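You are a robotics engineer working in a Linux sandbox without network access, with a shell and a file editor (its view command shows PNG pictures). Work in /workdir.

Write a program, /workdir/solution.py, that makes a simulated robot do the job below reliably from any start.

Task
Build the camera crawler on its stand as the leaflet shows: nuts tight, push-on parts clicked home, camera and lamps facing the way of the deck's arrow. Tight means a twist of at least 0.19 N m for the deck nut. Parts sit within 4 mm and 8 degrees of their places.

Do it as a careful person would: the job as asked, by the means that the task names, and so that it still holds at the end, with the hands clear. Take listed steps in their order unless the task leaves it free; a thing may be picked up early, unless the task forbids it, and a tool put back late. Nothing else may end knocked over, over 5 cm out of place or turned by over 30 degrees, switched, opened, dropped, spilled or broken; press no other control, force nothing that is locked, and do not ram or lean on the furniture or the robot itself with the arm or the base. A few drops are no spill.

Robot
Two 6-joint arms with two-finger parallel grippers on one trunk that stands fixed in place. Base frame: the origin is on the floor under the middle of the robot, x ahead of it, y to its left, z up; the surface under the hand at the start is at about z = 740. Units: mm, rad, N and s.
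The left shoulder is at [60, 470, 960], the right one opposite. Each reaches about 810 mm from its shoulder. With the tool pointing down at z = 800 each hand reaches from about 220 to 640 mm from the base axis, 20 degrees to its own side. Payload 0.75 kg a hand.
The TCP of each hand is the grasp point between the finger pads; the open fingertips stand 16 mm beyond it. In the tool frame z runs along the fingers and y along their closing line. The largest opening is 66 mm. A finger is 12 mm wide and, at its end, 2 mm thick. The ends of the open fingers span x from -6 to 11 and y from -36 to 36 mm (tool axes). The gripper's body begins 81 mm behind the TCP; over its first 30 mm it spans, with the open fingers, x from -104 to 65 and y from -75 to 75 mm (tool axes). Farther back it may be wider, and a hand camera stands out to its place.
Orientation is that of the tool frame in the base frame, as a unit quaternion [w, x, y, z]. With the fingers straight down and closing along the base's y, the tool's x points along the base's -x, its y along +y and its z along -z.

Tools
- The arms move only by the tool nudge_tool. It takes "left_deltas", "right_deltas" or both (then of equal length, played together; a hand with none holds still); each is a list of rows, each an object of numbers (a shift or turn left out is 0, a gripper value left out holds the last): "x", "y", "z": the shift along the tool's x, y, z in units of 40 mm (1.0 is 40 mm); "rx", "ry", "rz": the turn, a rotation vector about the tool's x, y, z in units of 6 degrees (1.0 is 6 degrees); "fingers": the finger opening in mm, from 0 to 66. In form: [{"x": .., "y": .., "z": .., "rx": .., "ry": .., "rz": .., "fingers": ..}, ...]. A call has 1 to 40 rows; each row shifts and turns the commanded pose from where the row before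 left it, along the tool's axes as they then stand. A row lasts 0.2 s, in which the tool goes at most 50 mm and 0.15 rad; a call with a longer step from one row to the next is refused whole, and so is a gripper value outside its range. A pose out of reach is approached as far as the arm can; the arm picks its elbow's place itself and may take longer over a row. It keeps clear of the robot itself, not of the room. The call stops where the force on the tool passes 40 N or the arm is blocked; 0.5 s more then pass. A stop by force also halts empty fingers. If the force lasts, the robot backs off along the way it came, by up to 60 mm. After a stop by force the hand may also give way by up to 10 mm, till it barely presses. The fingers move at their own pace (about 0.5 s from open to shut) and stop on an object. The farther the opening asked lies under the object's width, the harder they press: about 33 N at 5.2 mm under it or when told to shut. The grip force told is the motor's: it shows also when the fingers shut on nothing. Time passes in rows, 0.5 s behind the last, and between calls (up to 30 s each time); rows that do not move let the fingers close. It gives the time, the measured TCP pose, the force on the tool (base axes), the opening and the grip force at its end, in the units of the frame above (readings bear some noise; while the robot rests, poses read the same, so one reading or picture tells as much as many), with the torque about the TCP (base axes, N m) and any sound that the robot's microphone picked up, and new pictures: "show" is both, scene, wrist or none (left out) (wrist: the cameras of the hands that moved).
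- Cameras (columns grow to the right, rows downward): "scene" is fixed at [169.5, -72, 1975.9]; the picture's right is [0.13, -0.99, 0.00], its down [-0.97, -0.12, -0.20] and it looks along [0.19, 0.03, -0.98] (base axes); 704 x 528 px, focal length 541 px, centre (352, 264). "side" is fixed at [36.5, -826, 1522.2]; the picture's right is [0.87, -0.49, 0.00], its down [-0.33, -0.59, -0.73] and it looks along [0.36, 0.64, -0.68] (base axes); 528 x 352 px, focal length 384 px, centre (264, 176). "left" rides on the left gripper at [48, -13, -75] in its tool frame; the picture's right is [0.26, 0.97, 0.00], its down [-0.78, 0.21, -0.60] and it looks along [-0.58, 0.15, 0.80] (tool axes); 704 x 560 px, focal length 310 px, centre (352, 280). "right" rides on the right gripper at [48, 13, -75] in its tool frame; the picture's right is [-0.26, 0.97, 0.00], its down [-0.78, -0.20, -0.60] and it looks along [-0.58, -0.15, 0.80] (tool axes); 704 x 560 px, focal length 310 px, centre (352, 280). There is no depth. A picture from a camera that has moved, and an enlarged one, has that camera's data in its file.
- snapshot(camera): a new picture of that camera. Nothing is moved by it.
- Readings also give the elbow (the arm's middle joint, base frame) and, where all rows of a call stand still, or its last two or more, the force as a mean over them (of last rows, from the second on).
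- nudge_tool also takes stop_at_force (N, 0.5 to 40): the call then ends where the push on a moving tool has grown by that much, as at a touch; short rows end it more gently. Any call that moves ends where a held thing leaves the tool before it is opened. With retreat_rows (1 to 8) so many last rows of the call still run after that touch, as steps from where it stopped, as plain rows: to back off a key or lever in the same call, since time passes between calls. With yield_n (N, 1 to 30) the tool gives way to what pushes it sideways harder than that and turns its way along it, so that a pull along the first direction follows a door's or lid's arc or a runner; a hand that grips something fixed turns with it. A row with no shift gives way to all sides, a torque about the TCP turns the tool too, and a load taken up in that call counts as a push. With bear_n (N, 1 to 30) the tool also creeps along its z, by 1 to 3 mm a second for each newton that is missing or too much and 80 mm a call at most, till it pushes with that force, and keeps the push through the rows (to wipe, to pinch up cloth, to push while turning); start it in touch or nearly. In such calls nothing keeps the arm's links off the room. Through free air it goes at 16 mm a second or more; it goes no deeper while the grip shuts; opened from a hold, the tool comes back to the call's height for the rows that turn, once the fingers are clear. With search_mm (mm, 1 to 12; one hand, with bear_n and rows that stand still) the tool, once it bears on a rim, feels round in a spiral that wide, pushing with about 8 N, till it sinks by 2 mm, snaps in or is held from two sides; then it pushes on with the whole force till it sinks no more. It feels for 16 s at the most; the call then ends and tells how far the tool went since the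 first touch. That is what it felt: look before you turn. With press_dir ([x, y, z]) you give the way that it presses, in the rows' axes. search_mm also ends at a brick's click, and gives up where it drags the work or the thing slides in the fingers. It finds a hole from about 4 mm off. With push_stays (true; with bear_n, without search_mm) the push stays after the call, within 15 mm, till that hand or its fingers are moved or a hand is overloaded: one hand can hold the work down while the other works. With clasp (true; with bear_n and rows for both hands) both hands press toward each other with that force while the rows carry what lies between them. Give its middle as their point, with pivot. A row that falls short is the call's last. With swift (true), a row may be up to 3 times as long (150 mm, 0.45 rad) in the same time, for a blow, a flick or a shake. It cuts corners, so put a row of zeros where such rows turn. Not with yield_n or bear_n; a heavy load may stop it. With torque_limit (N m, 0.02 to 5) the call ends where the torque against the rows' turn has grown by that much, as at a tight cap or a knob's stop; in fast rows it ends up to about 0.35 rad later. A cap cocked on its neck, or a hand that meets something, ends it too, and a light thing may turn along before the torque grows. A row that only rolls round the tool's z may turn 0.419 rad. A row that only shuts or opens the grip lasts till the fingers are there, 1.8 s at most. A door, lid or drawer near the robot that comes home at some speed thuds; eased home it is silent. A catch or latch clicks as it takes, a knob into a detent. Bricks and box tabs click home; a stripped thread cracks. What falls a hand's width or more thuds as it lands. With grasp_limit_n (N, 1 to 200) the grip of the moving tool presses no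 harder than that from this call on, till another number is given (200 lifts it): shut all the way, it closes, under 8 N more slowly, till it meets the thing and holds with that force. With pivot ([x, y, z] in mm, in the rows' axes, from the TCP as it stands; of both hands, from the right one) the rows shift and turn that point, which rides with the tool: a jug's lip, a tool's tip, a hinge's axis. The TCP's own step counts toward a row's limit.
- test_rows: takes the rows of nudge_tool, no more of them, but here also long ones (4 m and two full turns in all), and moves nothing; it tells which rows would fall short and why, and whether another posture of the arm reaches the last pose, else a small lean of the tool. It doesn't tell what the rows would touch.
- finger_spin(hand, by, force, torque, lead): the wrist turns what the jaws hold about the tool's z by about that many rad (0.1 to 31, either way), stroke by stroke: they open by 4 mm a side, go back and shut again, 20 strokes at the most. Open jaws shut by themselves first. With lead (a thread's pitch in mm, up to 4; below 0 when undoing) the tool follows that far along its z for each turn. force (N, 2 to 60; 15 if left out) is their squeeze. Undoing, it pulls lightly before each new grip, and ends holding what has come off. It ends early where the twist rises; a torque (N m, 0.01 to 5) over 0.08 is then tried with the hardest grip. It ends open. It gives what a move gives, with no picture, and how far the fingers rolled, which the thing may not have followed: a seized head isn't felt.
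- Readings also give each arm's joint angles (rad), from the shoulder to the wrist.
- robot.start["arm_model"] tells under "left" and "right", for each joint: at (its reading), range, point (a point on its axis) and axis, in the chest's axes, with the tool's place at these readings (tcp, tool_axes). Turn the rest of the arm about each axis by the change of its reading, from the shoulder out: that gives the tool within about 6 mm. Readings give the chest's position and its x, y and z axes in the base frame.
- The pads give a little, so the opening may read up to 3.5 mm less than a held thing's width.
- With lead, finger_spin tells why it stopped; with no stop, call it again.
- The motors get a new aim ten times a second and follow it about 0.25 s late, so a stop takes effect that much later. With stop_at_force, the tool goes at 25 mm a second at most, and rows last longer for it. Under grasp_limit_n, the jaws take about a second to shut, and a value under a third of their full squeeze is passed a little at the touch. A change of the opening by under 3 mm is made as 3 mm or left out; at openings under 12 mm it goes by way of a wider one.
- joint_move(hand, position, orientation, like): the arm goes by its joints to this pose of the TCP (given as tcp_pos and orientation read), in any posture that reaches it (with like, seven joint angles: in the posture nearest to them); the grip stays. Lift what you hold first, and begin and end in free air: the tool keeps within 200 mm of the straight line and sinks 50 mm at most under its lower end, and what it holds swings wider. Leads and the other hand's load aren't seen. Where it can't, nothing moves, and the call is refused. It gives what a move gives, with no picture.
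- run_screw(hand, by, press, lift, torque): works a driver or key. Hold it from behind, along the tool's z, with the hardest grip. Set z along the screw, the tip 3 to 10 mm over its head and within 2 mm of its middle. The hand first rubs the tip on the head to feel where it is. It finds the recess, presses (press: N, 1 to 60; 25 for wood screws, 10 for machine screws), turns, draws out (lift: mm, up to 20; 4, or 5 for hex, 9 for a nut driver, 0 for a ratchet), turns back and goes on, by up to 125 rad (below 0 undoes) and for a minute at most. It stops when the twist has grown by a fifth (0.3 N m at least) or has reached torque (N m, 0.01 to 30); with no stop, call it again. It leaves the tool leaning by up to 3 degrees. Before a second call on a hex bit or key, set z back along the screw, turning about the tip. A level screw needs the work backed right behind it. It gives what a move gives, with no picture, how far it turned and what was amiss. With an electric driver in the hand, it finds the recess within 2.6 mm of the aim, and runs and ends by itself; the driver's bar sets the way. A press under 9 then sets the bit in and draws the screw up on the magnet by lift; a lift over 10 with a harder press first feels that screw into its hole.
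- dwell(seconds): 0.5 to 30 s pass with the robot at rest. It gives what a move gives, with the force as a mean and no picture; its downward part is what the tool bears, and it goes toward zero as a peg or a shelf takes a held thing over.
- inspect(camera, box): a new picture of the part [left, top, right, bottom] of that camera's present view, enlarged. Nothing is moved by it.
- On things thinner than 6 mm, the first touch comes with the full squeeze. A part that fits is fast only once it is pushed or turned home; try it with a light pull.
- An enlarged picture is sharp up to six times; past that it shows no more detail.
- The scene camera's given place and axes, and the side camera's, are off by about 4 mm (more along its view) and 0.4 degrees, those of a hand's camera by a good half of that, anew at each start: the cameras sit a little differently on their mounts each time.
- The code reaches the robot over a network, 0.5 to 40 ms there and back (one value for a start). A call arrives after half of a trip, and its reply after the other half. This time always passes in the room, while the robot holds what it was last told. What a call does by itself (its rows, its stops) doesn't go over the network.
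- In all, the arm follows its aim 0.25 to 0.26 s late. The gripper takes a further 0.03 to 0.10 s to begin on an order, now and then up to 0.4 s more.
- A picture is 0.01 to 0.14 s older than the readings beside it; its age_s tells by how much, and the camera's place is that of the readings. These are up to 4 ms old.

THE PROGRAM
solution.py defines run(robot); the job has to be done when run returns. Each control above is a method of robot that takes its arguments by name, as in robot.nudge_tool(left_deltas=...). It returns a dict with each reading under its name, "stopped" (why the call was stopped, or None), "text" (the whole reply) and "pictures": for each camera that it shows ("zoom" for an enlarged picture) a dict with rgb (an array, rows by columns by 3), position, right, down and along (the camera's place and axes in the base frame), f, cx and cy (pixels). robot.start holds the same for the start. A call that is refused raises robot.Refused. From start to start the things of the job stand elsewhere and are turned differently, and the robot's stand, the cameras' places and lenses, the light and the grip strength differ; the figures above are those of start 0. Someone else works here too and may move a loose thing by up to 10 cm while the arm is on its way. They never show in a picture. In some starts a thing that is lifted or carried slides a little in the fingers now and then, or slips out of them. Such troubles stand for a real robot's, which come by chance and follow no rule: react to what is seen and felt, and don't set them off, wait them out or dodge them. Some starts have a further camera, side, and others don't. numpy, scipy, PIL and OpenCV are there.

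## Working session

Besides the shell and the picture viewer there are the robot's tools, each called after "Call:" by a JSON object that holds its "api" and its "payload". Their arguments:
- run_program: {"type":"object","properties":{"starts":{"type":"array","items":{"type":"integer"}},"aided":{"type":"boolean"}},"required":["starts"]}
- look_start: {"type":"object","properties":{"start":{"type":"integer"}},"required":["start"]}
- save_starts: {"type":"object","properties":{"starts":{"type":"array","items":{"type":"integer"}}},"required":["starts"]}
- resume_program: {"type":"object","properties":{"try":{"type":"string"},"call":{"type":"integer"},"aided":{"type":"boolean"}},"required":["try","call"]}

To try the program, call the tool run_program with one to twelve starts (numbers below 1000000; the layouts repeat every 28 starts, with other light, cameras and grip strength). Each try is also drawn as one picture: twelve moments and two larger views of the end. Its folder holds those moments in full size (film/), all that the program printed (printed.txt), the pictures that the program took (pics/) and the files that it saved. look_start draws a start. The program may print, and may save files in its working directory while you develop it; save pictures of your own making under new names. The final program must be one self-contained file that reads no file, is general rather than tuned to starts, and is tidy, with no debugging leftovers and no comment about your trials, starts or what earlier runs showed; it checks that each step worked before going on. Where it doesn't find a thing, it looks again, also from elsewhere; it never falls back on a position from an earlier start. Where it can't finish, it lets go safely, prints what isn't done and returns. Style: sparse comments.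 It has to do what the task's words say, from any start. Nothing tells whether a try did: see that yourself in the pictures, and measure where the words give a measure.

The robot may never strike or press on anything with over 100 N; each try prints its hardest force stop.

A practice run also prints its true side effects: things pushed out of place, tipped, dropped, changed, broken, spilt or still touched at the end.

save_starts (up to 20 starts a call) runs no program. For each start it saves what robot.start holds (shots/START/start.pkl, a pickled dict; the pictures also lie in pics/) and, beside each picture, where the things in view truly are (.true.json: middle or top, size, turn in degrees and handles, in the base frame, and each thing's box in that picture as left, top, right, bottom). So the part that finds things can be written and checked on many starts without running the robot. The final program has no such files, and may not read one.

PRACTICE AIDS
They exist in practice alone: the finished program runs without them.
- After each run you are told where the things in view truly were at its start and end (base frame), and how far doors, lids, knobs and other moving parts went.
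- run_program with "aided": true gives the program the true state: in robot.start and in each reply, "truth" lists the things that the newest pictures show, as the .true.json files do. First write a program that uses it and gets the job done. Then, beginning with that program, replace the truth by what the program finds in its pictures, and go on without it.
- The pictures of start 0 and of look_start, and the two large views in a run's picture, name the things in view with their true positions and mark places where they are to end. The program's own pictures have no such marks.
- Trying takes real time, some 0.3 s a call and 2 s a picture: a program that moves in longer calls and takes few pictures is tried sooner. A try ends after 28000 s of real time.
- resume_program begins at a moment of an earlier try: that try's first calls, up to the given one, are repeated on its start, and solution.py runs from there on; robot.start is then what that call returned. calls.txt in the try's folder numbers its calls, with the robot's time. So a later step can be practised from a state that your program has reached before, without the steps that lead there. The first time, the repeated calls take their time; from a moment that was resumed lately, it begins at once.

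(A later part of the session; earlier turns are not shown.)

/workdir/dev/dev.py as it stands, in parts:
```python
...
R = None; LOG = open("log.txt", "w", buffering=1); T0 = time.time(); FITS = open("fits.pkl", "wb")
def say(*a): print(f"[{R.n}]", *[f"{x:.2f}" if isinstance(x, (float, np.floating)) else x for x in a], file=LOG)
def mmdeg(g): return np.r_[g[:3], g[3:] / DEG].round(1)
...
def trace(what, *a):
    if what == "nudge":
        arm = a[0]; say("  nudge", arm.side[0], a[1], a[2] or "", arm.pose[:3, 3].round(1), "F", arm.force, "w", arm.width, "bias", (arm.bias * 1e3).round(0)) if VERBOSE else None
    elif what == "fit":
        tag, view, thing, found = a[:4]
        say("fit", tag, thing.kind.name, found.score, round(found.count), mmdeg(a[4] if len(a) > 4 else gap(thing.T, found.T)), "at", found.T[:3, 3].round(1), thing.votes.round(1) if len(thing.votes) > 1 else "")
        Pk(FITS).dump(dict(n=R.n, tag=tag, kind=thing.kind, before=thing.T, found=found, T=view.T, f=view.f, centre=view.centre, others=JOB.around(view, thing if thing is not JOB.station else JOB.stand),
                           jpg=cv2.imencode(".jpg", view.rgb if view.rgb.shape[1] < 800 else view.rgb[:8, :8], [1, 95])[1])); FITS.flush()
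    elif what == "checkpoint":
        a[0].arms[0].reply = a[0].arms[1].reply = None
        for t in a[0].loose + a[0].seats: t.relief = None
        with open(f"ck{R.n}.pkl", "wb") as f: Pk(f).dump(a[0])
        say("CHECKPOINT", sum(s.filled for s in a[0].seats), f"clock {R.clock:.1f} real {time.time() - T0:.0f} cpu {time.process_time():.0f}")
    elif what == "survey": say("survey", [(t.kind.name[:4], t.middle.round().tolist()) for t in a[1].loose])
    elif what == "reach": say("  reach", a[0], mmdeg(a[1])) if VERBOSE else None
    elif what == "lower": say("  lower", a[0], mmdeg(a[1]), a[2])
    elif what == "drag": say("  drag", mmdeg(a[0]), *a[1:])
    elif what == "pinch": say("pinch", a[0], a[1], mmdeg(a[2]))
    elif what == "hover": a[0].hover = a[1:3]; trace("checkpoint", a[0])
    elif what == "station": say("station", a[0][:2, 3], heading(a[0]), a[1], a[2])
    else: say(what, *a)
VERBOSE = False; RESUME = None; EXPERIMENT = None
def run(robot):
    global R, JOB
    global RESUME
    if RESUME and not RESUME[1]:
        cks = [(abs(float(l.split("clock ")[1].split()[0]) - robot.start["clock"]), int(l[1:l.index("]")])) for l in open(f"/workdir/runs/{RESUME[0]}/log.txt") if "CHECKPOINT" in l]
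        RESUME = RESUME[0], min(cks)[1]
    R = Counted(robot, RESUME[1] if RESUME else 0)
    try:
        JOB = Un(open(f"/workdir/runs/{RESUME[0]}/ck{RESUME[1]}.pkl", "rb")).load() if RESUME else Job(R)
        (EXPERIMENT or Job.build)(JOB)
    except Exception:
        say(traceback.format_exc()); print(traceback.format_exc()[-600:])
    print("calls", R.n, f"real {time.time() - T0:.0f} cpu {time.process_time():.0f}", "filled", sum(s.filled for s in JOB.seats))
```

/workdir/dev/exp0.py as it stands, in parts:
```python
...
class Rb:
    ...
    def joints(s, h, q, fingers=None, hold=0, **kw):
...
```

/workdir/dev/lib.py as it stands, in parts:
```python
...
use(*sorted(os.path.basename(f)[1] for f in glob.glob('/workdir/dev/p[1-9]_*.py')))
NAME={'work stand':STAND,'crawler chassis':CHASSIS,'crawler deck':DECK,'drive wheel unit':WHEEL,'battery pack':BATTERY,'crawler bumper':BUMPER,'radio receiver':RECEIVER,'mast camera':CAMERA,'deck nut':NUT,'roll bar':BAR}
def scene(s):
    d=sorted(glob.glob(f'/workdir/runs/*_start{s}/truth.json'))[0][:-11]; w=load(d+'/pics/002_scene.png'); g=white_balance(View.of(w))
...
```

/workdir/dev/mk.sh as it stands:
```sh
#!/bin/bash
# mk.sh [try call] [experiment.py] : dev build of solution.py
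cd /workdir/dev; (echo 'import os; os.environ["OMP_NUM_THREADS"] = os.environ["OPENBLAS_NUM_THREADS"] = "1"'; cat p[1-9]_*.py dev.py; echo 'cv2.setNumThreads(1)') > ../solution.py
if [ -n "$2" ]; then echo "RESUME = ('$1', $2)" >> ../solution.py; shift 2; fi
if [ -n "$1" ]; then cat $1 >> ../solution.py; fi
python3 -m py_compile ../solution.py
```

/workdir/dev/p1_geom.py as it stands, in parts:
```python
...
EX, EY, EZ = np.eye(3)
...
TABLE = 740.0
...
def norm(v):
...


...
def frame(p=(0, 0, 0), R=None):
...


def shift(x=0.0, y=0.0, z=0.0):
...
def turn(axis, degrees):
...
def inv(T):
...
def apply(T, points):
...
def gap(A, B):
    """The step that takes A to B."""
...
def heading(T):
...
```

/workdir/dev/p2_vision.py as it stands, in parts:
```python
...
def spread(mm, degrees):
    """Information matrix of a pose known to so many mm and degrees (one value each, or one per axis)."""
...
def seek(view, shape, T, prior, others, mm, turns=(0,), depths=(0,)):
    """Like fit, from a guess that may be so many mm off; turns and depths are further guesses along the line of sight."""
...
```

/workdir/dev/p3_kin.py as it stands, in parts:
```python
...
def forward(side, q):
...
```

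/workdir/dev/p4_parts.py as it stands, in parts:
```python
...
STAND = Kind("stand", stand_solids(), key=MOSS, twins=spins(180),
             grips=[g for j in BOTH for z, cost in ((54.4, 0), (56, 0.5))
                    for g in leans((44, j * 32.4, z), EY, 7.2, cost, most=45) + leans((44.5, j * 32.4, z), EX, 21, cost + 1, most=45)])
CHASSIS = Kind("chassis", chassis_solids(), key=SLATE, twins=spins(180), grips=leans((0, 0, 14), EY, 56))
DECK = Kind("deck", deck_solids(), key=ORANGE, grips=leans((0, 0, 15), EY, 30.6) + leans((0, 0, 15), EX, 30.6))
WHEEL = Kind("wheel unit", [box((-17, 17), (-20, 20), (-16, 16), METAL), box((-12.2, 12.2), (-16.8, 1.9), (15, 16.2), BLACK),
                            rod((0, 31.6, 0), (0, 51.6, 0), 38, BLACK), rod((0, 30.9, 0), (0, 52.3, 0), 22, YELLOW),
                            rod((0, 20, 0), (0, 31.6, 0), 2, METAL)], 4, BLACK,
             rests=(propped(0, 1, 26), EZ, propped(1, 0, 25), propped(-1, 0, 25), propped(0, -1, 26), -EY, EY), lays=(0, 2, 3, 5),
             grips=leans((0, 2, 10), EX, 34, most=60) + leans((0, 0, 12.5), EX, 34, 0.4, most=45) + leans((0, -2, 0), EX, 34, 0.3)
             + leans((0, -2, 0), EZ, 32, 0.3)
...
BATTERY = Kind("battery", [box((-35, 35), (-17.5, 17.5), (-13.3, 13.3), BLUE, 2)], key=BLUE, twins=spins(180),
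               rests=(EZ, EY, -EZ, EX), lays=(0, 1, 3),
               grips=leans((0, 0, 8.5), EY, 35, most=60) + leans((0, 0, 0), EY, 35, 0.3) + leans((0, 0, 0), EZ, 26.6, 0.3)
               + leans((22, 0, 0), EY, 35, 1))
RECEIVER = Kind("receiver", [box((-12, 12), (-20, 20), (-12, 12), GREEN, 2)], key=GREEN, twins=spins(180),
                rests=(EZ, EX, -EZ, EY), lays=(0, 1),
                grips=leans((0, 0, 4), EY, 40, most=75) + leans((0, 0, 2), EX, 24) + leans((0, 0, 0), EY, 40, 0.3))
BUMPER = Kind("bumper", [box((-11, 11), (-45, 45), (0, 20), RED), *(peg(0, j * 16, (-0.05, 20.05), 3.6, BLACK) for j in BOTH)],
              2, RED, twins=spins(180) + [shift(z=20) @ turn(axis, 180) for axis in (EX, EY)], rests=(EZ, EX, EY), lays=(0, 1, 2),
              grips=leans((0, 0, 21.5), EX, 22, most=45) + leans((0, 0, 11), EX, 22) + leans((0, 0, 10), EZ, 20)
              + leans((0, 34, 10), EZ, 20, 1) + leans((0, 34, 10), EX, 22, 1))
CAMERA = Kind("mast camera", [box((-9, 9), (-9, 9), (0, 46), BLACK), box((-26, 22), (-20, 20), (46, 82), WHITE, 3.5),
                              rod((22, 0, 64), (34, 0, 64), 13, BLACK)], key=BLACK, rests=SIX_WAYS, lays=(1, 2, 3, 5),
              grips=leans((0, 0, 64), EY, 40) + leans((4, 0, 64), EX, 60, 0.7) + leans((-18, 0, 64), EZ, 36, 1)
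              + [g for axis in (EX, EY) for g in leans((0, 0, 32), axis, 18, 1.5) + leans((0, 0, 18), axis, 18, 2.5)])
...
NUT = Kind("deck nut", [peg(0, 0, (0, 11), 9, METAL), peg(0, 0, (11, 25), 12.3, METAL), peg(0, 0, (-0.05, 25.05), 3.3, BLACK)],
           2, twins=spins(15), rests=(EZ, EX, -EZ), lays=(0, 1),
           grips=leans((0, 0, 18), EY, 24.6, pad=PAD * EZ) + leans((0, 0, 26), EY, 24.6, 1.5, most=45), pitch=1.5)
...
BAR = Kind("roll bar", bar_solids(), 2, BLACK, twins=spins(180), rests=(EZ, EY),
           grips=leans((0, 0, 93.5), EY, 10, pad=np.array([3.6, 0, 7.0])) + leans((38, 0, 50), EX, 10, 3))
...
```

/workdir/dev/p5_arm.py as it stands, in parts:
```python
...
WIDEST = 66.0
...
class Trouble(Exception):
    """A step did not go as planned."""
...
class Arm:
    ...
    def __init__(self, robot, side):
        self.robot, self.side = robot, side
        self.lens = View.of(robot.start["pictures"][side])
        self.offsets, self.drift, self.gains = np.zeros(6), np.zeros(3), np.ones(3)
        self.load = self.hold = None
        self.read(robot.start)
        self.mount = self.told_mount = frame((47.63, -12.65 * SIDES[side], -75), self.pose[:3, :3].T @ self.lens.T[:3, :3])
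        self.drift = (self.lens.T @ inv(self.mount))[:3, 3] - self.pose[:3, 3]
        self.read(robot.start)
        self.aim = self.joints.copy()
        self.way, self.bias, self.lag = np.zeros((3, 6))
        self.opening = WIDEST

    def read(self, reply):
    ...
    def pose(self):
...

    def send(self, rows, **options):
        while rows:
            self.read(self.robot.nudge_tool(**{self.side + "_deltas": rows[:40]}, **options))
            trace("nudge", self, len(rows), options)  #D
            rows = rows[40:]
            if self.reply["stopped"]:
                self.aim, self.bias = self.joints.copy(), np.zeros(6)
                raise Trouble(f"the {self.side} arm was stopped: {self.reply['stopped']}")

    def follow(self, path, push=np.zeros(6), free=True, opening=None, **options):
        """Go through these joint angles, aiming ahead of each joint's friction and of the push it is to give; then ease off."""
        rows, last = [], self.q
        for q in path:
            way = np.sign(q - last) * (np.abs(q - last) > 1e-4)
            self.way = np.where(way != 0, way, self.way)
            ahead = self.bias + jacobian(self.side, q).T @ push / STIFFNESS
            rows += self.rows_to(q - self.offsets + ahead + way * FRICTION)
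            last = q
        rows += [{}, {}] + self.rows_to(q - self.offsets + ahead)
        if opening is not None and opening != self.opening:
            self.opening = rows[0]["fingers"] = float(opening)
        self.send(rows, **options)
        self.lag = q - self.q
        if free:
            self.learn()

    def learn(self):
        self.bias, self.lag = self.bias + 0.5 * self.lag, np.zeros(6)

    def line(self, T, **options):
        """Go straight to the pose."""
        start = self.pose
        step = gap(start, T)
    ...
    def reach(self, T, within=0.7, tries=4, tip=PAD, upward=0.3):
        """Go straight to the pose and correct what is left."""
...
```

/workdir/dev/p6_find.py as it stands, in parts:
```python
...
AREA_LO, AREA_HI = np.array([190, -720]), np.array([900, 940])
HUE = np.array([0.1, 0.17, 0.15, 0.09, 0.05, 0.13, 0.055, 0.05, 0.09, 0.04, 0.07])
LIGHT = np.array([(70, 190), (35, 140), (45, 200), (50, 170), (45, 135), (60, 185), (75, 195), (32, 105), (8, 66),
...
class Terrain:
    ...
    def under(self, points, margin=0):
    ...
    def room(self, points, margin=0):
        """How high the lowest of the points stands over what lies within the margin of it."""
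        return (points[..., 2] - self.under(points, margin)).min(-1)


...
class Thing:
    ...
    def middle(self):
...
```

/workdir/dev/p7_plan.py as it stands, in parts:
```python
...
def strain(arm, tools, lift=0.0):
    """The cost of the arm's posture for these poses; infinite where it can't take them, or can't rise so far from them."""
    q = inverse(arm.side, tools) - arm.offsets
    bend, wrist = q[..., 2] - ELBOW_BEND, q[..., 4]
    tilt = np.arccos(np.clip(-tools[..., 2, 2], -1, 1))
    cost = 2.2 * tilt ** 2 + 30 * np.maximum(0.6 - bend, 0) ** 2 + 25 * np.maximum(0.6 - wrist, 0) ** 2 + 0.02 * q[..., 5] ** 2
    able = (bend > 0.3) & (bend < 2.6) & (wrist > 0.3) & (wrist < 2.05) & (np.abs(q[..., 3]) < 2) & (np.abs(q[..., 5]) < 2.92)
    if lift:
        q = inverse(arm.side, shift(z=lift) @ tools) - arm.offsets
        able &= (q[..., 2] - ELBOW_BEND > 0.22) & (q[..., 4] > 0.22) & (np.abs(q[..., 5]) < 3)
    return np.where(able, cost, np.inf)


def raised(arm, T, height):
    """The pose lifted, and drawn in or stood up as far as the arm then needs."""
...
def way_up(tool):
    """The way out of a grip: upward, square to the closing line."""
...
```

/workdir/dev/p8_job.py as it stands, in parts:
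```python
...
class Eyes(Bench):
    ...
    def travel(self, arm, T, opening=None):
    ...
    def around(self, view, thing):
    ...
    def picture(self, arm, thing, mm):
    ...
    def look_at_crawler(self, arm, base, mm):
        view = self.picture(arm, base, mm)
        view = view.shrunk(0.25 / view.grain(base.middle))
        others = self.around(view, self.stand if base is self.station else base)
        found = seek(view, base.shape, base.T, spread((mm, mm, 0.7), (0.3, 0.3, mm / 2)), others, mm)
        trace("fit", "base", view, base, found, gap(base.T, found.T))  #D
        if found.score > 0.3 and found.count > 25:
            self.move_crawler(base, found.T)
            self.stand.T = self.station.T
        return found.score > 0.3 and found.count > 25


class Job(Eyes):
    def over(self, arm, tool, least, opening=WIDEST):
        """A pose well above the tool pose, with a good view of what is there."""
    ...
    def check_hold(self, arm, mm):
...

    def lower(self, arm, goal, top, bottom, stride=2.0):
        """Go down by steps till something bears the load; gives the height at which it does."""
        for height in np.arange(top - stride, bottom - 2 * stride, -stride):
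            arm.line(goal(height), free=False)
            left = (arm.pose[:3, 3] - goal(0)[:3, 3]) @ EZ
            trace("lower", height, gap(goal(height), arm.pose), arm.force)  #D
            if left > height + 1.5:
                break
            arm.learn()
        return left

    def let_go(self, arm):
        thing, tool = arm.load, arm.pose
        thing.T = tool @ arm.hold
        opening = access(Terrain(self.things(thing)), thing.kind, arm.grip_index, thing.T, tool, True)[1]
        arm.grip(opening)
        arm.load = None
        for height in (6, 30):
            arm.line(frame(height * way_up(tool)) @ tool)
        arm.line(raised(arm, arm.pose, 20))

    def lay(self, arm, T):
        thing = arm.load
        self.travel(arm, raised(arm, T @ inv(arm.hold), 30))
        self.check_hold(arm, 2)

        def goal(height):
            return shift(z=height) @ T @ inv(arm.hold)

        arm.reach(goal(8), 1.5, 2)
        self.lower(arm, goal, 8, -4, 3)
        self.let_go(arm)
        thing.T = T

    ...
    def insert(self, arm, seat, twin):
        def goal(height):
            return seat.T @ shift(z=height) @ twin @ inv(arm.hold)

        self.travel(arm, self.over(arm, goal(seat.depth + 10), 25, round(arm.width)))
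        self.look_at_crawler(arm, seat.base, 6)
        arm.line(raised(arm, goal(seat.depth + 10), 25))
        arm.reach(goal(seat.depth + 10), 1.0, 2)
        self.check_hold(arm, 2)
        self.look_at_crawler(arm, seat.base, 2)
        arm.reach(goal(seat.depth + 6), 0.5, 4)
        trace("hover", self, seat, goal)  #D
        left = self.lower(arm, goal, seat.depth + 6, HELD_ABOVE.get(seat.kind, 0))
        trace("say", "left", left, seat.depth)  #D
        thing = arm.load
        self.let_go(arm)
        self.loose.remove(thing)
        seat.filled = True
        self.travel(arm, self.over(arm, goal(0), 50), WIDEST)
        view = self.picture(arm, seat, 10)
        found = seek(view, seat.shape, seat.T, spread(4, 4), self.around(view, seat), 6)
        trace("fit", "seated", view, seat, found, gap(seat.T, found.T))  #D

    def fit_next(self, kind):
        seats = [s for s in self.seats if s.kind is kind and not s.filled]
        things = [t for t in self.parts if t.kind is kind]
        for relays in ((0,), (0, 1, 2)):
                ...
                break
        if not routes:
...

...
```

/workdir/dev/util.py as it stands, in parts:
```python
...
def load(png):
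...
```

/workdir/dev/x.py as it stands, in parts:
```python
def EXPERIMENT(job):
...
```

```bash
cd /workdir/dev
python3 - <<'E'
s=open('p6_find.py').read()
s=s.replace('''        """How high the lowest of the points stands over what lies within the margin of it."""
        return (points[..., 2] - self.under(points, margin)).min(-1)''','''        """How high the lowest of the points stands over what lies within the margin of it, be that the robot's trunk."""
        return (points[..., 2] - np.where(points[..., 0] < TRUNK_FRONT + margin / 2, TRUNK_TOP, self.under(points, margin))).min(-1)''')
s=s.replace('''HUE = np''','''TRUNK_FRONT, TRUNK_TOP = 174, 900
HUE = np''',1)
open('p6_find.py','w').write(s)
s=open('p7_plan.py').read()
s=s.replace("(bend < 2.6)","(bend < 2.45)")
open('p7_plan.py','w').write(s)
s=open('p5_arm.py').read()
s=s.replace('''    def send(self, rows, **options):
        while rows:
            self.read(self.robot.nudge_tool(**{self.side + "_deltas": rows[:40]}, **options))
            trace("nudge", self, len(rows), options)  #D
            rows = rows[40:]
            if self.reply["stopped"]:
                self.aim, self.bias = self.joints.copy(), np.zeros(6)
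                raise Trouble(f"the {self.side} arm was stopped: {self.reply['stopped']}")
''','''    def send(self, rows, **options):
        while rows:
            self.read(self.robot.nudge_tool(**{self.side + "_deltas": rows[:40]}, **options))
            trace("nudge", self, len(rows), options)  #D
            rows = rows[40:]
            if self.reply["stopped"] or "out of reach" in self.reply["text"]:
                self.aim, self.bias, self.adrift = self.joints.copy(), np.zeros(6), True
                raise Trouble(f"the {self.side} arm was stopped: {self.reply['stopped'] or 'out of reach'}")

    def press(self, force, search=1.0):
        """Feel round for a way down and push with that force; tells whether something clicked."""
        self.read(self.robot.nudge_tool(**{self.side + "_deltas": [{}] * 5}, bear_n=force, search_mm=search,
                                        press_dir=[float(x) for x in -self.pose[2, :3]]))
        self.aim, self.adrift = self.joints.copy(), True
        return "click" in self.reply["text"]

    def spin(self, **options):
        self.read(self.robot.finger_spin(hand=self.side, **options))
        self.aim, self.adrift, self.opening = self.joints.copy(), True, self.width

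    def anchor(self):
        """In free air, make the robot's commanded pose the one that is reckoned with here."""
        if self.adrift:
            T = forward(self.side, self.joints + self.bias)
            x, y, z, w = Rotation.from_matrix(T[:3, :3]).as_quat()
            before = self.pose  #D
            aim, like = self.joints + self.bias, self.reply[self.side + "_joint angles"]
            self.read(self.robot.joint_move(hand=self.side, position=(T[:3, 3] - self.drift).tolist(),
                                            orientation=[float(w), float(x), float(y), float(z)], like=list(like)))
            trace("say", "anchor", mmdeg(gap(before, self.pose)), (self.bias * 1e3).round())  #D
            self.aim, self.adrift = aim, False
''')
s=s.replace("        self.opening = WIDEST\n","        self.opening, self.adrift = WIDEST, False\n")
open('p5_arm.py','w').write(s)
s=open('p8_job.py').read()
a=s.index("    def lower(self"); b=s.index("    def let_go(self")
s=s[:a]+s[b:]
s=s.replace('''        self.lower(arm, goal, 8, -4, 3)
''','''        arm.line(goal(-0.5), free=False)
''')
s=s.replace('''        for height in (6, 30):
            arm.line(frame(height * way_up(tool)) @ tool)
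        arm.line(raised(arm, arm.pose, 20))
''','''        self.withdraw(arm)

    def withdraw(self, arm):
        tool = arm.pose
        for height in (6, 30):
            arm.line(frame(height * way_up(tool)) @ tool)
        arm.line(raised(arm, arm.pose, 20))
        arm.anchor()
''')
s=s.replace('''        found = seek(view, base.shape, base.T, spread((mm, mm, 0.7), (0.3, 0.3, mm / 2)), others, mm)
        trace("fit", "base", view, base, found, gap(base.T, found.T))  #D
''','''        station = frame((*self.station.T[:2, 3], TABLE)) @ turn(EZ, heading(self.station.T))
        level = station @ inv(self.station.T) @ base.T
        found = seek(view, base.shape, level, spread((mm, mm, 0.4), (0.2, 0.2, mm / 2)), others, mm)
        trace("fit", "base", view, base, found, gap(level, found.T))  #D
''')
a=s.index("        left = self.lower(arm, goal, seat.depth + 6"); b=s.index("    def fit_next")
s=s[:a]+'''        def tell(what):  #D
            trace("say", what, seat.kind.name, mmdeg(gap(seat.T @ twin, arm.pose @ arm.hold)), "F", arm.force, "w", arm.width, f"t {R.clock:.0f}")  #D
        tell("hover")  #D
        for attempt in range(3):
            arm.press(12, 4)
            tell("searched")  #D
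            if (inv(seat.T) @ arm.pose @ arm.hold)[2, 3] < seat.depth - 3 or seat.kind is NUT:
                break
            arm.line(goal(seat.depth + 10))
            self.check_hold(arm, 2)
            self.look_at_crawler(arm, seat.base, 2)
            arm.reach(goal(seat.depth + 5), 0.5, 4)
        if seat.kind is NUT:
            trace("checkpoint", self)  #D
            for _ in range(3):
                arm.spin(by=31, lead=1.5, torque=0.25, force=15)
                tell("spun")  #D
                if arm.reply["stopped"]:
                    break
        elif seat.kind is not BUMPER:
            arm.press(25)
            tell("pressed")  #D
        thing = arm.load
        arm.line(arm.pose, free=False)
        self.let_go(arm)
        self.loose.remove(thing)
        seat.filled = True
        if seat.kind is BUMPER:
            tool = goal(0) @ shift(z=0)
            tool = frame(apply(seat.T, (0, 0, 20)), tool[:3, :3]) @ shift(-3.6, 0, -16.5)
            arm.line(shift(z=25) @ tool, opening=0)
            arm.reach(shift(z=8) @ tool, 1.5, 2)
            trace("checkpoint", self)  #D
            for force in (10, 25):
                arm.press(force)
                trace("say", "bumper", mmdeg(gap(tool, arm.pose)), arm.force)  #D
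                trace("truth", seat)  #D
            self.withdraw(arm)
        self.travel(arm, self.over(arm, goal(0), 50), WIDEST)
        view = self.picture(arm, seat, 10)
        found = seek(view, seat.shape, seat.T, spread(4, 4), self.around(view, seat), 6)
        trace("fit", "seated", view, seat, found, gap(seat.T, found.T))  #D
        trace("truth", seat)  #D

'''+s[b:]
open('p8_job.py','w').write(s)
s=open('dev.py').read()
s=s.replace('''    elif what == "station"''','''    elif what == "truth":
        if "truth" in R.start:
            t = R.snapshot(camera="scene").get("truth", [])
            say("truth", [(x["name"].split()[-1], x.get("middle"), x.get("turn")) for x in t if norm(np.array(x["middle"])[:2] - a[0].middle[:2]) < 12 or "chassis" in x["name"] or "stand" in x["name"]], "model", a[0].middle.round(1), round(heading(a[0].T)))
    elif what == "station"''')
s=s.replace("        (EXPERIMENT or","        for a in JOB.arms: a.adrift = getattr(a, 'adrift', False)\n        (EXPERIMENT or")
open('dev.py','w').write(s)
E
python3 -c "
import json,glob; print(json.load(open(glob.glob('../shots/12/pics/*scene.true.json')[0])))" | cut -c1-500; ./mk.sh 024_start12 214
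```

```text
{'time_s': 0.0, 'things': [{'name': 'work stand', 'centre': [515.0, 44.0, 768.0], 'size': [170.0, 96.0, 56.0], 'yaw': 174.0, 'tilt': 0, 'foot_top_z': [740.0, 796.0], 'box': [335, 283, 381, 365]}, {'name': 'crawler chassis', 'centre': [512.0, 469.0, 779.0], 'size': [250.0, 99.0, 61.0], 'yaw': -111.0, 'tilt': 0, 'foot_top_z': [749.0, 810.0], 'box': [497, 269, 619, 341]}, {'name': 'drive wheel unit', 'centre': [479.0, -151.0, 787.0], 'size': [76.0, 72.0, 76.0], 'yaw': -90.0, 'tilt': 0, 'foot_top_z'
```

```bash
cd /workdir/dev; python3 - <<'E'
s=open('dev.py').read()
s=s.replace('''            say("truth", [(x["name"].split()[-1], x.get("middle"), x.get("turn")) for x in t if norm(np.array(x["middle"])[:2] - a[0].middle[:2]) < 12 or "chassis" in x["name"] or "stand" in x["name"]]''','''            t = t["things"] if isinstance(t, dict) else t
            say("truth", [(x["name"].split()[-1], *x["centre"][:2], x["yaw"], x["tilt"], x["foot_top_z"]) for x in t if "centre" in x and (norm(np.array(x["centre"])[:2] - a[0].middle[:2]) < 12 and x["name"] in NAME and NAME[x["name"]] is a[0].kind or "chassis" in x["name"] or "stand" in x["name"])]''')
s=s.replace("VERBOSE = False;","NAME={'work stand':STAND,'crawler chassis':CHASSIS,'crawler deck':DECK,'drive wheel unit':WHEEL,'battery pack':BATTERY,'crawler bumper':BUMPER,'radio receiver':RECEIVER,'mast camera':CAMERA,'deck nut':NUT,'roll bar':BAR}\nVERBOSE = False;")
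open('dev.py','w').write(s)
E
./mk.sh 024_start12 214
```

```text
(no output)
```

Call:
{"api": "resume_program", "payload": {"try": "024_start12", "call": 214, "aided": true}}

```text
start 12: the program ran to its end; ended at 474 s after 26 calls; force stops 0; side effects: crawler chassis is still touched; picture: runs/028_start12/film.png
truly, at the start (base frame, mm): work stand middle [515.0, 44.0, 768.0], turned 174.0 degrees; crawler chassis middle [512.0, 469.0, 779.0], turned -111.0 degrees; drive wheel unit middle [479.0, -151.0, 787.0], turned -90.0 degrees; drive wheel unit middle [479.0, -239.0, 787.0], turned -90.0 degrees; drive wheel unit middle [569.0, -151.0, 787.0], turned -90.0 degrees; drive wheel unit middle [569.0, -239.0, 787.0], turned -90.0 degrees; battery pack middle [356.0, 345.0, 762.0], turned -98.0 degrees; crawler bumper middle [325.0, 56.0, 750.0], turned 95.0 degrees; crawler bumper middle [660.0, -437.0, 750.0], turned 85.0 degrees; crawler deck middle [500.0, 257.0, 769.0], turned -13.0 degrees; roll bar middle [467.0, -313.0, 799.0], turned 0.0 degrees; roll bar middle [467.0, -359.0, 799.0], turned 0.0 degrees; radio receiver middle [352.0, 168.0, 752.0], turned -91.0 degrees; mast camera middle [360.0, -429.0, 759.0], turned -162.0 degrees; deck nut middle [313.0, 5.0, 752.0], turned 124.0 degrees; deck nut middle [388.0, -311.0, 761.0], turned 70.0 degrees
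truly, at the end (base frame, mm): work stand middle [396.0, -33.0, 768.0], turned 167.0 degrees; crawler chassis middle [396.0, -33.0, 830.0], turned 167.0 degrees; drive wheel unit middle [455.0, -491.0, 768.0], turned -90.0 degrees; drive wheel unit middle [479.0, -239.0, 787.0], turned -90.0 degrees; drive wheel unit middle [569.0, -151.0, 787.0], turned -90.0 degrees; drive wheel unit middle [569.0, -239.0, 787.0], turned -90.0 degrees; battery pack middle [380.0, 390.0, 762.0], turned -101.0 degrees; crawler bumper middle [489.0, 647.0, 750.0], turned 120.0 degrees; crawler bumper middle [660.0, -437.0, 750.0], turned 85.0 degrees; crawler deck middle [500.0, 257.0, 769.0], turned -13.0 degrees; roll bar middle [467.0, -313.0, 799.0], turned 0.0 degrees; roll bar middle [467.0, -359.0, 799.0], turned 0.0 degrees; radio receiver middle [352.0, 168.0, 752.0], turned -91.0 degrees; mast camera middle [360.0, -429.0, 759.0], turned -162.0 degrees; deck nut middle [333.0, -155.0, 761.0], turned 112.0 degrees; deck nut middle [388.0, -311.0, 761.0], turned 70.0 degrees
~~~~~~~~^^^^^^^^^^^^^^^^^^^^^^^^^^^^^^^^^^^^^^^^^^^^^^^^^^^^^^^^
  File "solution.py", line 2085, in insert
    trace("hover", self, seat, goal)  #D
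    ~~~~~^^^^^^^^^^^^^^^^^^^^^^^^^^^
  File "solution.py", line 2234, in trace
    elif what == "hover": a[0].hover = a[1:3]; trace("checkpoint", a[0])
                                               ~~~~~^^^^^^^^^^^^^^^^^^^^
  File "solution.py", line 2227, in trace
    with open(f"ck{R.n}.pkl", "wb") as f: Pk(f).dump(a[0])
                                          ~~~~~~~~~~^^^^^^
AttributeError: Can't get local object 'Job.insert.<locals>.goal'

calls 240 real 58 cpu 2 filled 0
```

```bash
cd /workdir/dev; sed -i 's/trace("hover", self, seat, goal)/trace("hover", self, seat, twin)/' p8_job.py; ./mk.sh 024_start12 214
```

```text
(no output)
```

Call:
{"api": "resume_program", "payload": {"try": "024_start12", "call": 214, "aided": true}}

```text
start 12: the program ran to its end; ended at 1644 s after 558 calls; force stops 1, the hardest at 40 N; side effects: crawler camera is still touched; picture: runs/029_start12/film.png
truly, at the start (base frame, mm): work stand middle [515.0, 44.0, 768.0], turned 174.0 degrees; crawler chassis middle [512.0, 469.0, 779.0], turned -111.0 degrees; drive wheel unit middle [479.0, -151.0, 787.0], turned -90.0 degrees; drive wheel unit middle [479.0, -239.0, 787.0], turned -90.0 degrees; drive wheel unit middle [569.0, -151.0, 787.0], turned -90.0 degrees; drive wheel unit middle [569.0, -239.0, 787.0], turned -90.0 degrees; battery pack middle [356.0, 345.0, 762.0], turned -98.0 degrees; crawler bumper middle [325.0, 56.0, 750.0], turned 95.0 degrees; crawler bumper middle [660.0, -437.0, 750.0], turned 85.0 degrees; crawler deck middle [500.0, 257.0, 769.0], turned -13.0 degrees; roll bar middle [467.0, -313.0, 799.0], turned 0.0 degrees; roll bar middle [467.0, -359.0, 799.0], turned 0.0 degrees; radio receiver middle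 [352.0, 168.0, 752.0], turned -91.0 degrees; mast camera middle [360.0, -429.0, 759.0], turned -162.0 degrees; deck nut middle [313.0, 5.0, 752.0], turned 124.0 degrees; deck nut middle [388.0, -311.0, 761.0], turned 70.0 degrees
truly, at the end (base frame, mm): work stand middle [396.0, -33.0, 768.0], turned 167.0 degrees; crawler chassis middle [344.0, -21.0, 817.0], turned 170.0 degrees; drive wheel unit middle [275.0, 33.0, 802.0], turned 170.0 degrees; drive wheel unit middle [413.0, -76.0, 820.0], turned -10.0 degrees; drive wheel unit middle [428.0, 5.0, 819.0], turned 171.0 degrees; drive wheel unit middle [260.0, -47.0, 802.0], turned -10.0 degrees; battery pack middle [344.0, -21.0, 814.0], turned -10.0 degrees; crawler bumper middle [234.0, -2.0, 794.0], turned -10.0 degrees; crawler bumper middle [570.0, -59.0, 751.0], turned 21.0 degrees; crawler deck middle [391.0, -43.0, 860.0], turned 170.0 degrees; roll bar middle [467.0, -313.0, 799.0], turned 0.0 degrees; roll bar middle [467.0, -359.0, 799.0], turned 0.0 degrees; radio receiver middle [517.0, -28.0, 752.0], turned 72.0 degrees; mast camera middle [395.0, -30.0, 942.0], turned 168.0 degrees; deck nut middle [493.0, -71.0, 752.0], turned -71.0 degrees; deck nut middle [381.0, -79.0, 851.0], turned -3.0 degrees
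2254, in run
    (EXPERIMENT or Job.build)(JOB)
    ~~~~~~~~~~~~~~~~~~~~~~~~~^^^^^
  File "solution.py", line 2188, in build
    self.persist(lambda: self.fit_next(seat.kind))
    ~~~~~~~~~~~~^^^^^^^^^^^^^^^^^^^^^^^^^^^^^^^^^^
  File "solution.py", line 2178, in persist
    self.recover()
    ~~~~~~~~~~~~^^
  File "solution.py", line 2154, in recover
    self.lay(arm, self.place_for(arm))
                  ~~~~~~~~~~~~~~^^^^^
  File "solution.py", line 2170, in place_for
    raise Trouble(f"there is no place for the {thing.kind.name}")
<run_path>.Trouble: there is no place for the mast camera

calls 772 real 687 cpu 28 filled 12
```

```bash
cd /workdir/runs; grep -v "fit \(look\|held\)\|CHECKP\|pinch" 029_start12/log.txt | cut -c1-260 | head -120
```

```text
[230] fit base stand 0.00 0 [0. 0. 0. 0. 0. 0.] at [398.2 -32.7 740. ] 
[236] fit base stand 0.28 40 [ 0.  -0.4  0.  -0.   0.   0.3] at [398.2 -33.1 740. ] 
[240] say hover chassis [-0.7  0.4 17.1  0.1 -0.3 -0. ] F [-5.   7.7 -4.2] w 55.60 t 474
[241] TEXT nudge_tool the left tool went since the first touch: [-4.1, 3.4, -10.0] | stopped in row 5 (left hand): it sank and bears again, or is held from two sides CMD=MEAS
[241] say searched chassis [-0.8 -0.9  2.7 -0.7 -2.   0.4] F [-1.9  1.7  1. ] w 55.60 t 481
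[242] TEXT nudge_tool the left tool went since the first touch: [0.1, 0.2, -0.2]
[242] say pressed chassis [-0.1 -0.7  2.6 -0.9 -3.2  1.1] F [0.1 5.4 7.6] w 55.60 t 498
[248] say anchor [ 1.5  2.  -0.6  0.4 -0.3  0.2] [  6. -19.  -8.  13.   9.  -1.]
[250] fit seated chassis 0.79 484 [-1.3  0.3  2.4 -0.3 -0.   0.2] at [397.  -32.4 788.1] 
[251] truth [('stand', 396.0, -33.0, 167.0, 0, [740.0, 796.0]), ('chassis', 395.0, -33.0, 167.0, 0, [786.0, 847.0])] model [398.4 -32.8 815.7] 167
[260] trouble the fingers met something
[270] fit stays deck 0.61 619 [-0.5  0.4 -1.6 -0.3  0.1  0.1] at [501.9 257.2 755.5] 
[270] fit stays receiver 0.76 71 [ 0.1  0.   0.6 -0.9 -0.8 -0.1] at [354.2 168.5 752.6] [0.6 0.  0.  0. ]
[270] fit stays bumper 0.78 176 [ 0.7 -1.6 -3.3 -1.9 -0.1 -1.4] at [ 661.9 -439.3  736.8] [ 0.6 -0.5]
[270] fit stays bumper 0.74 175 [ 0.4  1.5 -4.5  1.1  1.3  0.2] at [490.4 649.5 735.5] [3.6 0. ]
[270] fit stays wheel unit 0.51 304 [ 2.6  0.2 -3.3 -1.  -0.3  0.4] at [ 471.1 -491.8  759.9] [ 3.6 -0.2  0.   0. ]
[270] fit stays wheel unit 0.46 322 [-1.6 -0.7 -2.3  2.2  0.6 -0.9] at [ 496.3 -239.1  784.3] [ 0.6 -0.3  0.   0. ]
[270] fit stays wheel unit 0.48 304 [ 0.1 -0.3 -3.1  0.6  0.4  0.1] at [ 586.4 -151.3  783.5] [ 0.6 -0.2  0.   0. ]
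[270] fit stays wheel unit 0.47 307 [ 0.7 -0.1 -3.4  0.   0.7 -0. ] at [ 586.3 -240.   783. ] [ 1.6 -0.3  0.   0. ]
[270] fit stays lamp 0.64 111 [ 3.3  0.3 -1.9 -1.4  1.4  0.1] at [ 519.9 -428.3  750.1] [ 0. -1.]
[270] fit stays lamp 0.50 116 [-0.  -0.2 -0.5  0.1  1.6 -0. ] at [ 313.8 -323.4  760. ] [0. 0.]
[270] fit stays mast camera 0.74 188 [-0.1 -0.5 -1.3 -0.  -0.1  0. ] at [ 378.6 -465.3  753.4] 
[270] fit stays roll bar 0.61 165 [-0.1 -0.4  0.2 -0.6  0.1  0. ] at [ 468.6 -359.7  748.8] 
[270] fit stays roll bar 0.67 160 [-0.2 -0.3  0.3 -0.5  0.2  0. ] at [ 468.6 -313.6  748.9] 
[270] fit stays antenna 0.71 38 [-0.5 -0.8 -0.  -0.9  0.6  0. ] at [ 384.5 -137.4  748.5] 
[270] fit stays antenna 0.70 39 [-0.5 -0.8  0.  -1.   0.6 -0. ] at [ 384.5 -187.4  748.6] 
[270] fit stays deck nut 0.75 83 [ 0.   0.6 -1.1 -0.5  0.2  0. ] at [ 334.  -155.4  748. ] 
[270] fit stays deck nut 0.80 87 [-0.  -0.2 -0.9 -0.1 -0.2  0. ] at [ 389.6 -311.7  747.8] 
[270] fit stays battery 0.84 109 [ 0.3 -0.8  2.5  0.7  0.3 -0.3] at [381.8 389.4 764.7] [0.6 0. ]
[270] survey [('leaf', [761.0, 53.0, 867.0]), ('part', [447.0, -245.0, 755.0]), ('boar', [442.0, 372.0, 749.0]), ('stan', [398.0, -33.0, 768.0]), ('deck', [502.0, 257.0, 768.0]), ('rece', [354.0, 168.0, 752.0]), ('bump', [661.0, -438.0, 750.0]), ('bump', [490.
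[284] fit base chassis 0.70 283 [ 1.  -0.7  0.5 -0.2 -0.1  0.1] at [399.2 -33.4 786. ] 
[290] fit base chassis 0.52 257 [ 0.9  0.9  0.7  0.  -0.  -0.4] at [400.3 -32.7 786.2] 
[294] say hover wheel unit [ 0.   0.7 22.1  0.2  0.1 -0. ] F [-1.2 -2.9 -2.1] w 33.30 t 570
[295] TEXT nudge_tool the right tool went since the first touch: [-6.0, -4.7, -16.7] | stopped in row 5 (right hand): it sank and bears again, or is held from two sides CMD=MEAS
[295] say searched wheel unit [-4.6 -1.7  2.2  1.9 -1.5  0.2] F [0.4 2.3 2.2] w 33.30 t 587
[296] TEXT nudge_tool the right tool went since the first touch: [-0.1, 0.0, -0.3]
[296] say pressed wheel unit [-4.2 -0.6  2.   3.  -2.4 -0.1] F [-1.5 -4.1  6.1] w 33.30 t 605
[302] say anchor [-0.5 -0.2  0.  -0.   0.3 -0.1] [ -1. -20. -12.  -2.   7.   1.]
[304] fit seated wheel unit 0.66 198 [-2.2  0.8 -2.3  1.6  0.7  0.2] at [316.4 -38.5 808.2] [0. 0. 0. 0.]
[305] truth [('stand', 396.0, -33.0, 167.0, 0, [740.0, 796.0]), ('chassis', 396.0, -33.0, 167.0, 0, [786.0, 847.0]), ('unit', 311.0, -55.0, -13.0, 0, [772.0, 848.0])] model [315.  -55.  810.4] 167
[319] fit base chassis 0.62 284 [-4.2  0.3  0.5  0.   0.3 -0. ] at [396.1 -32.4 786. ] 
[325] fit base chassis 0.63 211 [ 2.2 -0.1  0.8 -0.  -0.2  0.1] at [398.  -32.4 786.3] 
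[329] say hover wheel unit [-0.5 -1.5 21.  -0.4  0.1  0.1] F [-8.1 -9.8 -2.3] w 33.30 t 648
[330] TEXT nudge_tool the right tool went since the first touch: [-4.5, -3.2, -15.4] | stopped in row 5 (right hand): it sank and bears again, or is held from two sides CMD=MEAS
[330] say searched wheel unit [-1.6 -1.5 -0.   0.8 -1.1 -0.1] F [9.  8.5 3.8] w 33.30 t 660
[331] TEXT nudge_tool the right tool went since the first touch: [0.2, -0.1, -0.1]
[331] say pressed wheel unit [-0.6 -0.5  0.2  1.6 -2.4 -0.5] F [-2.  -5.2  8.5] w 33.30 t 678
[337] say anchor [ 2.  -3.8  0.2 -0.6 -0.   0.1] [-13. -23. -17.  -2.  10.  -9.]
[339] fit seated wheel unit 0.60 230 [ 0.3  0.6 -1.4  0.6  0.3  0.5] at [468.5 -73.9 809.4] [0. 0. 0. 0.]
[340] truth [('stand', 396.0, -33.0, 167.0, 0, [740.0, 796.0]), ('chassis', 395.0, -32.0, 167.0, 0, [786.0, 847.0]), ('unit', 463.0, -89.0, -13.0, 0, [772.0, 848.0])] model [464.5 -90.2 810.8] 167
[356] fit base chassis 0.65 277 [ 0.2  0.5  0.7 -0.  -0.2  0.7] at [398.3 -32.  786.2] 
[360] fit base chassis 0.54 144 [-0.8 -0.1  0.3  0.2 -0.1  0. ] at [397.7 -32.  785.8] 
[362] say hover wheel unit [-0.5 -0.3 22.1 -0.3  0.4  0. ] F [ -5.8 -10.2  -2.9] w 33.30 t 718
[363] TEXT nudge_tool the right tool went since the first touch: [-2.2, -5.3, -14.9] | stopped in row 5 (right hand): it sank and bears again, or is held from two sides CMD=MEAS
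[363] say searched wheel unit [-0.5 -1.1  1.8  2.5  0.3 -0.1] F [-0.1 -2.4  2.9] w 33.30 t 732
[364] TEXT nudge_tool the right tool went since the first touch: [0.0, 0.1, -0.3]
[364] say pressed wheel unit [ 0.3  1.   2.   3.6 -0.4 -0.1] F [ 1.3  4.  12.3] w 33.30 t 749
[370] say anchor [-0.5 -0.4  0.1 -0.1  0.2  0. ] [ -2. -29.  -8.   3.   6.   0.]
[372] fit seated wheel unit 0.61 216 [ 0.4  1.6 -0.8  1.4 -0.1 -0.3] at [327.2  10.7 809.4] [0. 0. 0. 0.]
[373] truth [('stand', 396.0, -33.0, 167.0, 0, [740.0, 796.0]), ('chassis', 396.0, -32.0, 167.0, 0, [786.0, 847.0]), ('unit', 329.0, 25.0, 168.0, 0, [772.0, 848.0])] model [330.3  24.8 810.2] -12
[408] fit base chassis 0.62 296 [ 0.1 -0.6  0.6 -0.1 -0.2 -0.8] at [397.9 -32.5 786.1] 
[413] fit base chassis 0.71 265 [-0.2  0.4  0.7 -0.1 -0.3 -0.4] at [397.9 -32.2 786.2] 
[413] say hover wheel unit [-0.1  0.1 23.3  0.1  0.3  0.6] F [ 5.1  4.1 -1.5] w 33.30 t 818
[414] TEXT nudge_tool the right tool went since the first touch: [-1.9, -2.2, -10.5] | stopped in row 5 (right hand): it sank and bears again, or is held from two sides CMD=MEAS
[414] say searched wheel unit [ 1.6  2.1  1.9  2.3 -0.5  0.7] F [6.9 6.7 2.1] w 33.40 t 827
[415] TEXT nudge_tool the right tool went since the first touch: [-0.2, -0.1, 0.2]
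[415] say pressed wheel unit [ 1.9  2.7  2.1  3.6 -1.5  0.7] F [-7.5 -4.8  9. ] w 33.30 t 844
[421] say anchor [-1.7  0.8 -2.3  0.2  0.3 -0. ] [  9. -31.  -4.  10.  -0.  11.]
[423] fit seated wheel unit 0.71 220 [ 2.1  1.7 -4.5 -1.6  0.6  0.7] at [481.5 -24.6 806.3] [0. 0. 0. 0.]
[424] truth [('stand', 396.0, -33.0, 167.0, 0, [740.0, 796.0]), ('chassis', 396.0, -32.0, 167.0, 0, [786.0, 847.0]), ('unit', 482.0, -9.0, 167.0, 0, [772.0, 848.0])] model [483.2 -10.5 810.9] -14
[441] fit base chassis 0.60 96 [ 0.2 -0.2  0.4  0.   0.1  1.1] at [398.4 -32.5 785.9] 
[447] fit base chassis 0.47 101 [-0.4 -0.   0.  -0.   0.  -0.1] at [397.9 -32.5 785.5] 
[449] say hover battery [ 0.3  0.1 17.2  0.1 -0.   0.2] F [ 5.1 -9.2 -0.7] w 34.30 t 893
[450] TEXT nudge_tool the left tool went since the first touch: [0.0, 0.7, -5.9] | stopped in row 5 (left hand): it sank and bears again, or is held from two sides CMD=MEAS
[450] say searched battery [ 2.2 -1.8  9.1 -1.6 -2.   0. ] F [ 1.5 -3.4  2. ] w 34.30 t 899
[453] fit base chassis 0.49 85 [ 0.6 -0.3  0.4  0.   0.  -0.6] at [398.4 -32.9 785.9] 
[459] TEXT nudge_tool the left tool went since the first touch: [-5.4, 3.4, -2.6]
[459] say searched battery [-2.3  1.3 10.8 -2.8 -1.8 -0.6] F [-1.2 -2.1  7.7] w 34.30 t 926
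[462] fit base chassis 0.47 133 [-0.7  0.5  0.1 -0.1  0.1  0.4] at [397.7 -32.4 785.6] 
[467] TEXT nudge_tool the left tool went since the first touch: [0.7, -0.3, -4.4]
[467] say searched battery [ 0.5 -0.3  5.  -0.3 -1.2 -1.3] F [ 2.3 -4.6 11.6] w 34.20 t 951
[468] TEXT nudge_tool the left tool went since the first touch: [0.0, 0.0, -0.1]
[468] say pressed battery [ 0.5 -0.2  4.9 -0.5 -1.2 -1.7] F [  6.9 -10.6  10.7] w 34.30 t 968
[474] say anchor [ 1.7 -2.   0.6 -0.6 -0.4 -0.1] [  7. -33.  -9.   4. -11.  -4.]
[476] fit seated battery 0.79 91 [-1.2  0.8  3.8  0.3  0.4 -0.5] at [396.5 -31.5 815.2] [0. 0.]
[477] truth [('stand', 396.0, -33.0, 167.0, 0, [740.0, 796.0]), ('chassis', 395.0, -32.0, 167.0, 0, [786.0, 847.0]), ('pack', 395.0, -32.0, -13.0, 0, [800.0, 827.0])] model [397.8 -32.3 811.3] 167
[491] fit base chassis 0.56 281 [ 1.4  0.5  0.4  0.1 -0.   0.2] at [399.  -31.9 785.9] 
[496] fit base chassis 0.57 163 [ 0.6 -0.4  0.1  0.1 -0.   0.1] at [399.5 -32.2 785.6] 
[500] say hover bumper [-0.8  1.7 19.5  0.2  0.4  0.1] F [-2.   3.4 -1.8] w 20.00 t 1012
[501] TEXT nudge_tool the left tool went since the first touch: [-0.9, -1.3, -3.5] | stopped in row 5 (left hand): it sank and bears again, or is held from two sides CMD=MEAS
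[501] say searched bumper [ 1.2 -5.6 14.7 -2.3 -0.8  0.4] F [ 4.  -8.6  3.9] w 20.00 t 1027
[504] fit base chassis 0.52 207 [ 0.1 -0.4  0.2  0.1  0.1  0.3] at [399.6 -32.5 785.7] 
[510] TEXT nudge_tool the left tool went since the first touch: [-2.9, 3.7, -4.9] | stopped in row 5 (left hand): it sank and bears again, or is held from two sides CMD=MEAS
[510] say searched bumper [-1.7 -1.4 12.4 -2.8 -0.7 -0.3] F [ 1.8 -0.8  4.5] w 20.00 t 1052
[516] say anchor [ 0.5  0.6 -0.3 -0.  -0.2 -0.1] [ -1. -13.  -1.   4.  -3.   0.]
[520] TEXT nudge_tool the left tool went since the first touch: [-0.5, 0.0, -1.3] | stopped in row 5 (left hand): it sank and bears again, or is held from two sides CMD=MEAS
[520] say bumper [-0.8  0.5  1.  -1.7 -1.  -1. ] [0.  2.7 6.4]
[521] truth [('stand', 396.0, -33.0, 167.0, 0, [740.0, 796.0]), ('chassis', 396.0, -32.0, 168.0, 1, [785.0, 851.0]), ('bumper', 286.0, -10.0, -12.0, 1, [794.0, 815.0])] model [289.2  -8.8 803.9] 168
[522] TEXT nudge_tool the left tool went since the first touch: [-15.3, -7.2, -44.0] | stopped in row 5 (left hand): it sank and bears again, or is held from two sides CMD=MEAS
[522] say bumper [-15.6  -6.7 -41.8  -2.6  -0.8  -1.6] [-2.   3.9  5. ]
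[523] truth [('stand', 396.0, -33.0, 167.0, 0, [740.0, 796.0]), ('chassis', 363.0, -20.0, 176.0, 38, [739.0, 945.0]), ('bumper', 280.0, -16.0, -4.0, 38, [747.0, 781.0])] model [289.2  -8.8 803.9] 168
[527] say anchor [-1.2  2.6 -3.   0.6  0.2  0. ] [-0. -6. -3. -0.  9. -2.]
[529] fit seated bumper 0.04 131 [-0.7 -1.4 -0.4  0.5 -0.7  0.6] at [288.5 -10.2 793.5] [0. 0.]
[530] truth [('stand', 396.0, -33.0, 167.0, 0, [740.0, 796.0]), ('chassis', 384.0, -29.0, 170.0, 6, [778.0, 865.0])] model [289.2  -8.8 803.9] 168
[544] fit base chassis 0.19 187 [ 2.2  2.3  0.  -0.  -0.   0.1] at [401.7 -30.2 785.5] 
[549] fit base chassis 0.12 93 [ 0.9  1.9  0.1 -0.  -0.   0.3] at [400.4 -30.5 785.6] 
[553] say hover bumper [ 0.2 -0.5 21.8 -0.1  0.3  0.2] F [-1.6 -1.2 -0.2] w 19.90 t 1137
[554] TEXT nudge_tool the right tool went since the first touch: [0.7, 0.0, -5.1] | stopped in row 5 (right hand): it sank and bears again, or is held from two sides CMD=MEAS
[554] say searched bumper [ 4.1  3.6 12.4  1.9 -0.5 -0.1] F [-2.9 -3.4  4.2] w 20.00 t 1144
[560] say anchor [-2.6 -1.  -3.6 -0.5  0.8  0.2] [ 3. -5. -9.  2. 11.  2.]
[565] TEXT nudge_tool the right tool went since the first touch: [7.5, -4.0, -36.3] | stopped in row 5 (right hand): it sank and bears again, or is held from two sides CMD=MEAS
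[565] say bumper [ 12.8  -1.8 -45.2  -2.8   4.8  -1. ] [-3.  -1.2 -0.6]
[566] truth [('stand', 396.0, -33.0, 167.0, 0, [740.0, 796.0]), ('chassis', 382.0, -28.0, 170.0, 6, [778.0, 865.0])] model [510.1 -56.3 803.5] 168
[567] TEXT nudge_tool the right tool went since the first touch: [-2.7, 3.9, -13.3] | stopped in row 5 (right hand): it sank and bears again, or is held from two sides CMD=MEAS
[567] say bumper [ 13.5   4.3 -62.   -2.6  11.2  -0.5] [-5.  -3.5  5.2]
[568] truth [('stand', 396.0, -33.0, 167.0, 0, [740.0, 796.0]), ('chassis', 382.0, -29.0, 170.0, 5, [782.0, 863.0])] model [510.1 -56.3 803.5] 168
[572] say anchor [-2.3  0.2 -2.6 -0.   0.8  0.1] [ -0.  -3. -17.   8.  11.   4.]
[574] fit seated bumper 0.01 144 [ 0.6 -0.2  0.   0.   0.  -0.4] at [510.8 -56.4 793.6] [0. 0.]
[575] truth [('stand', 396.0, -33.0, 167.0, 0, [740.0, 796.0]), ('chassis', 373.0, -27.0, 168.0, 6, [776.0, 864.0])] model [510.1 -56.3 803.5] 168
[590] fit base chassis 0.00 0 [ 0.  0.  0. -0.  0.  0.] at [399.6 -32.4 785.5] 
```

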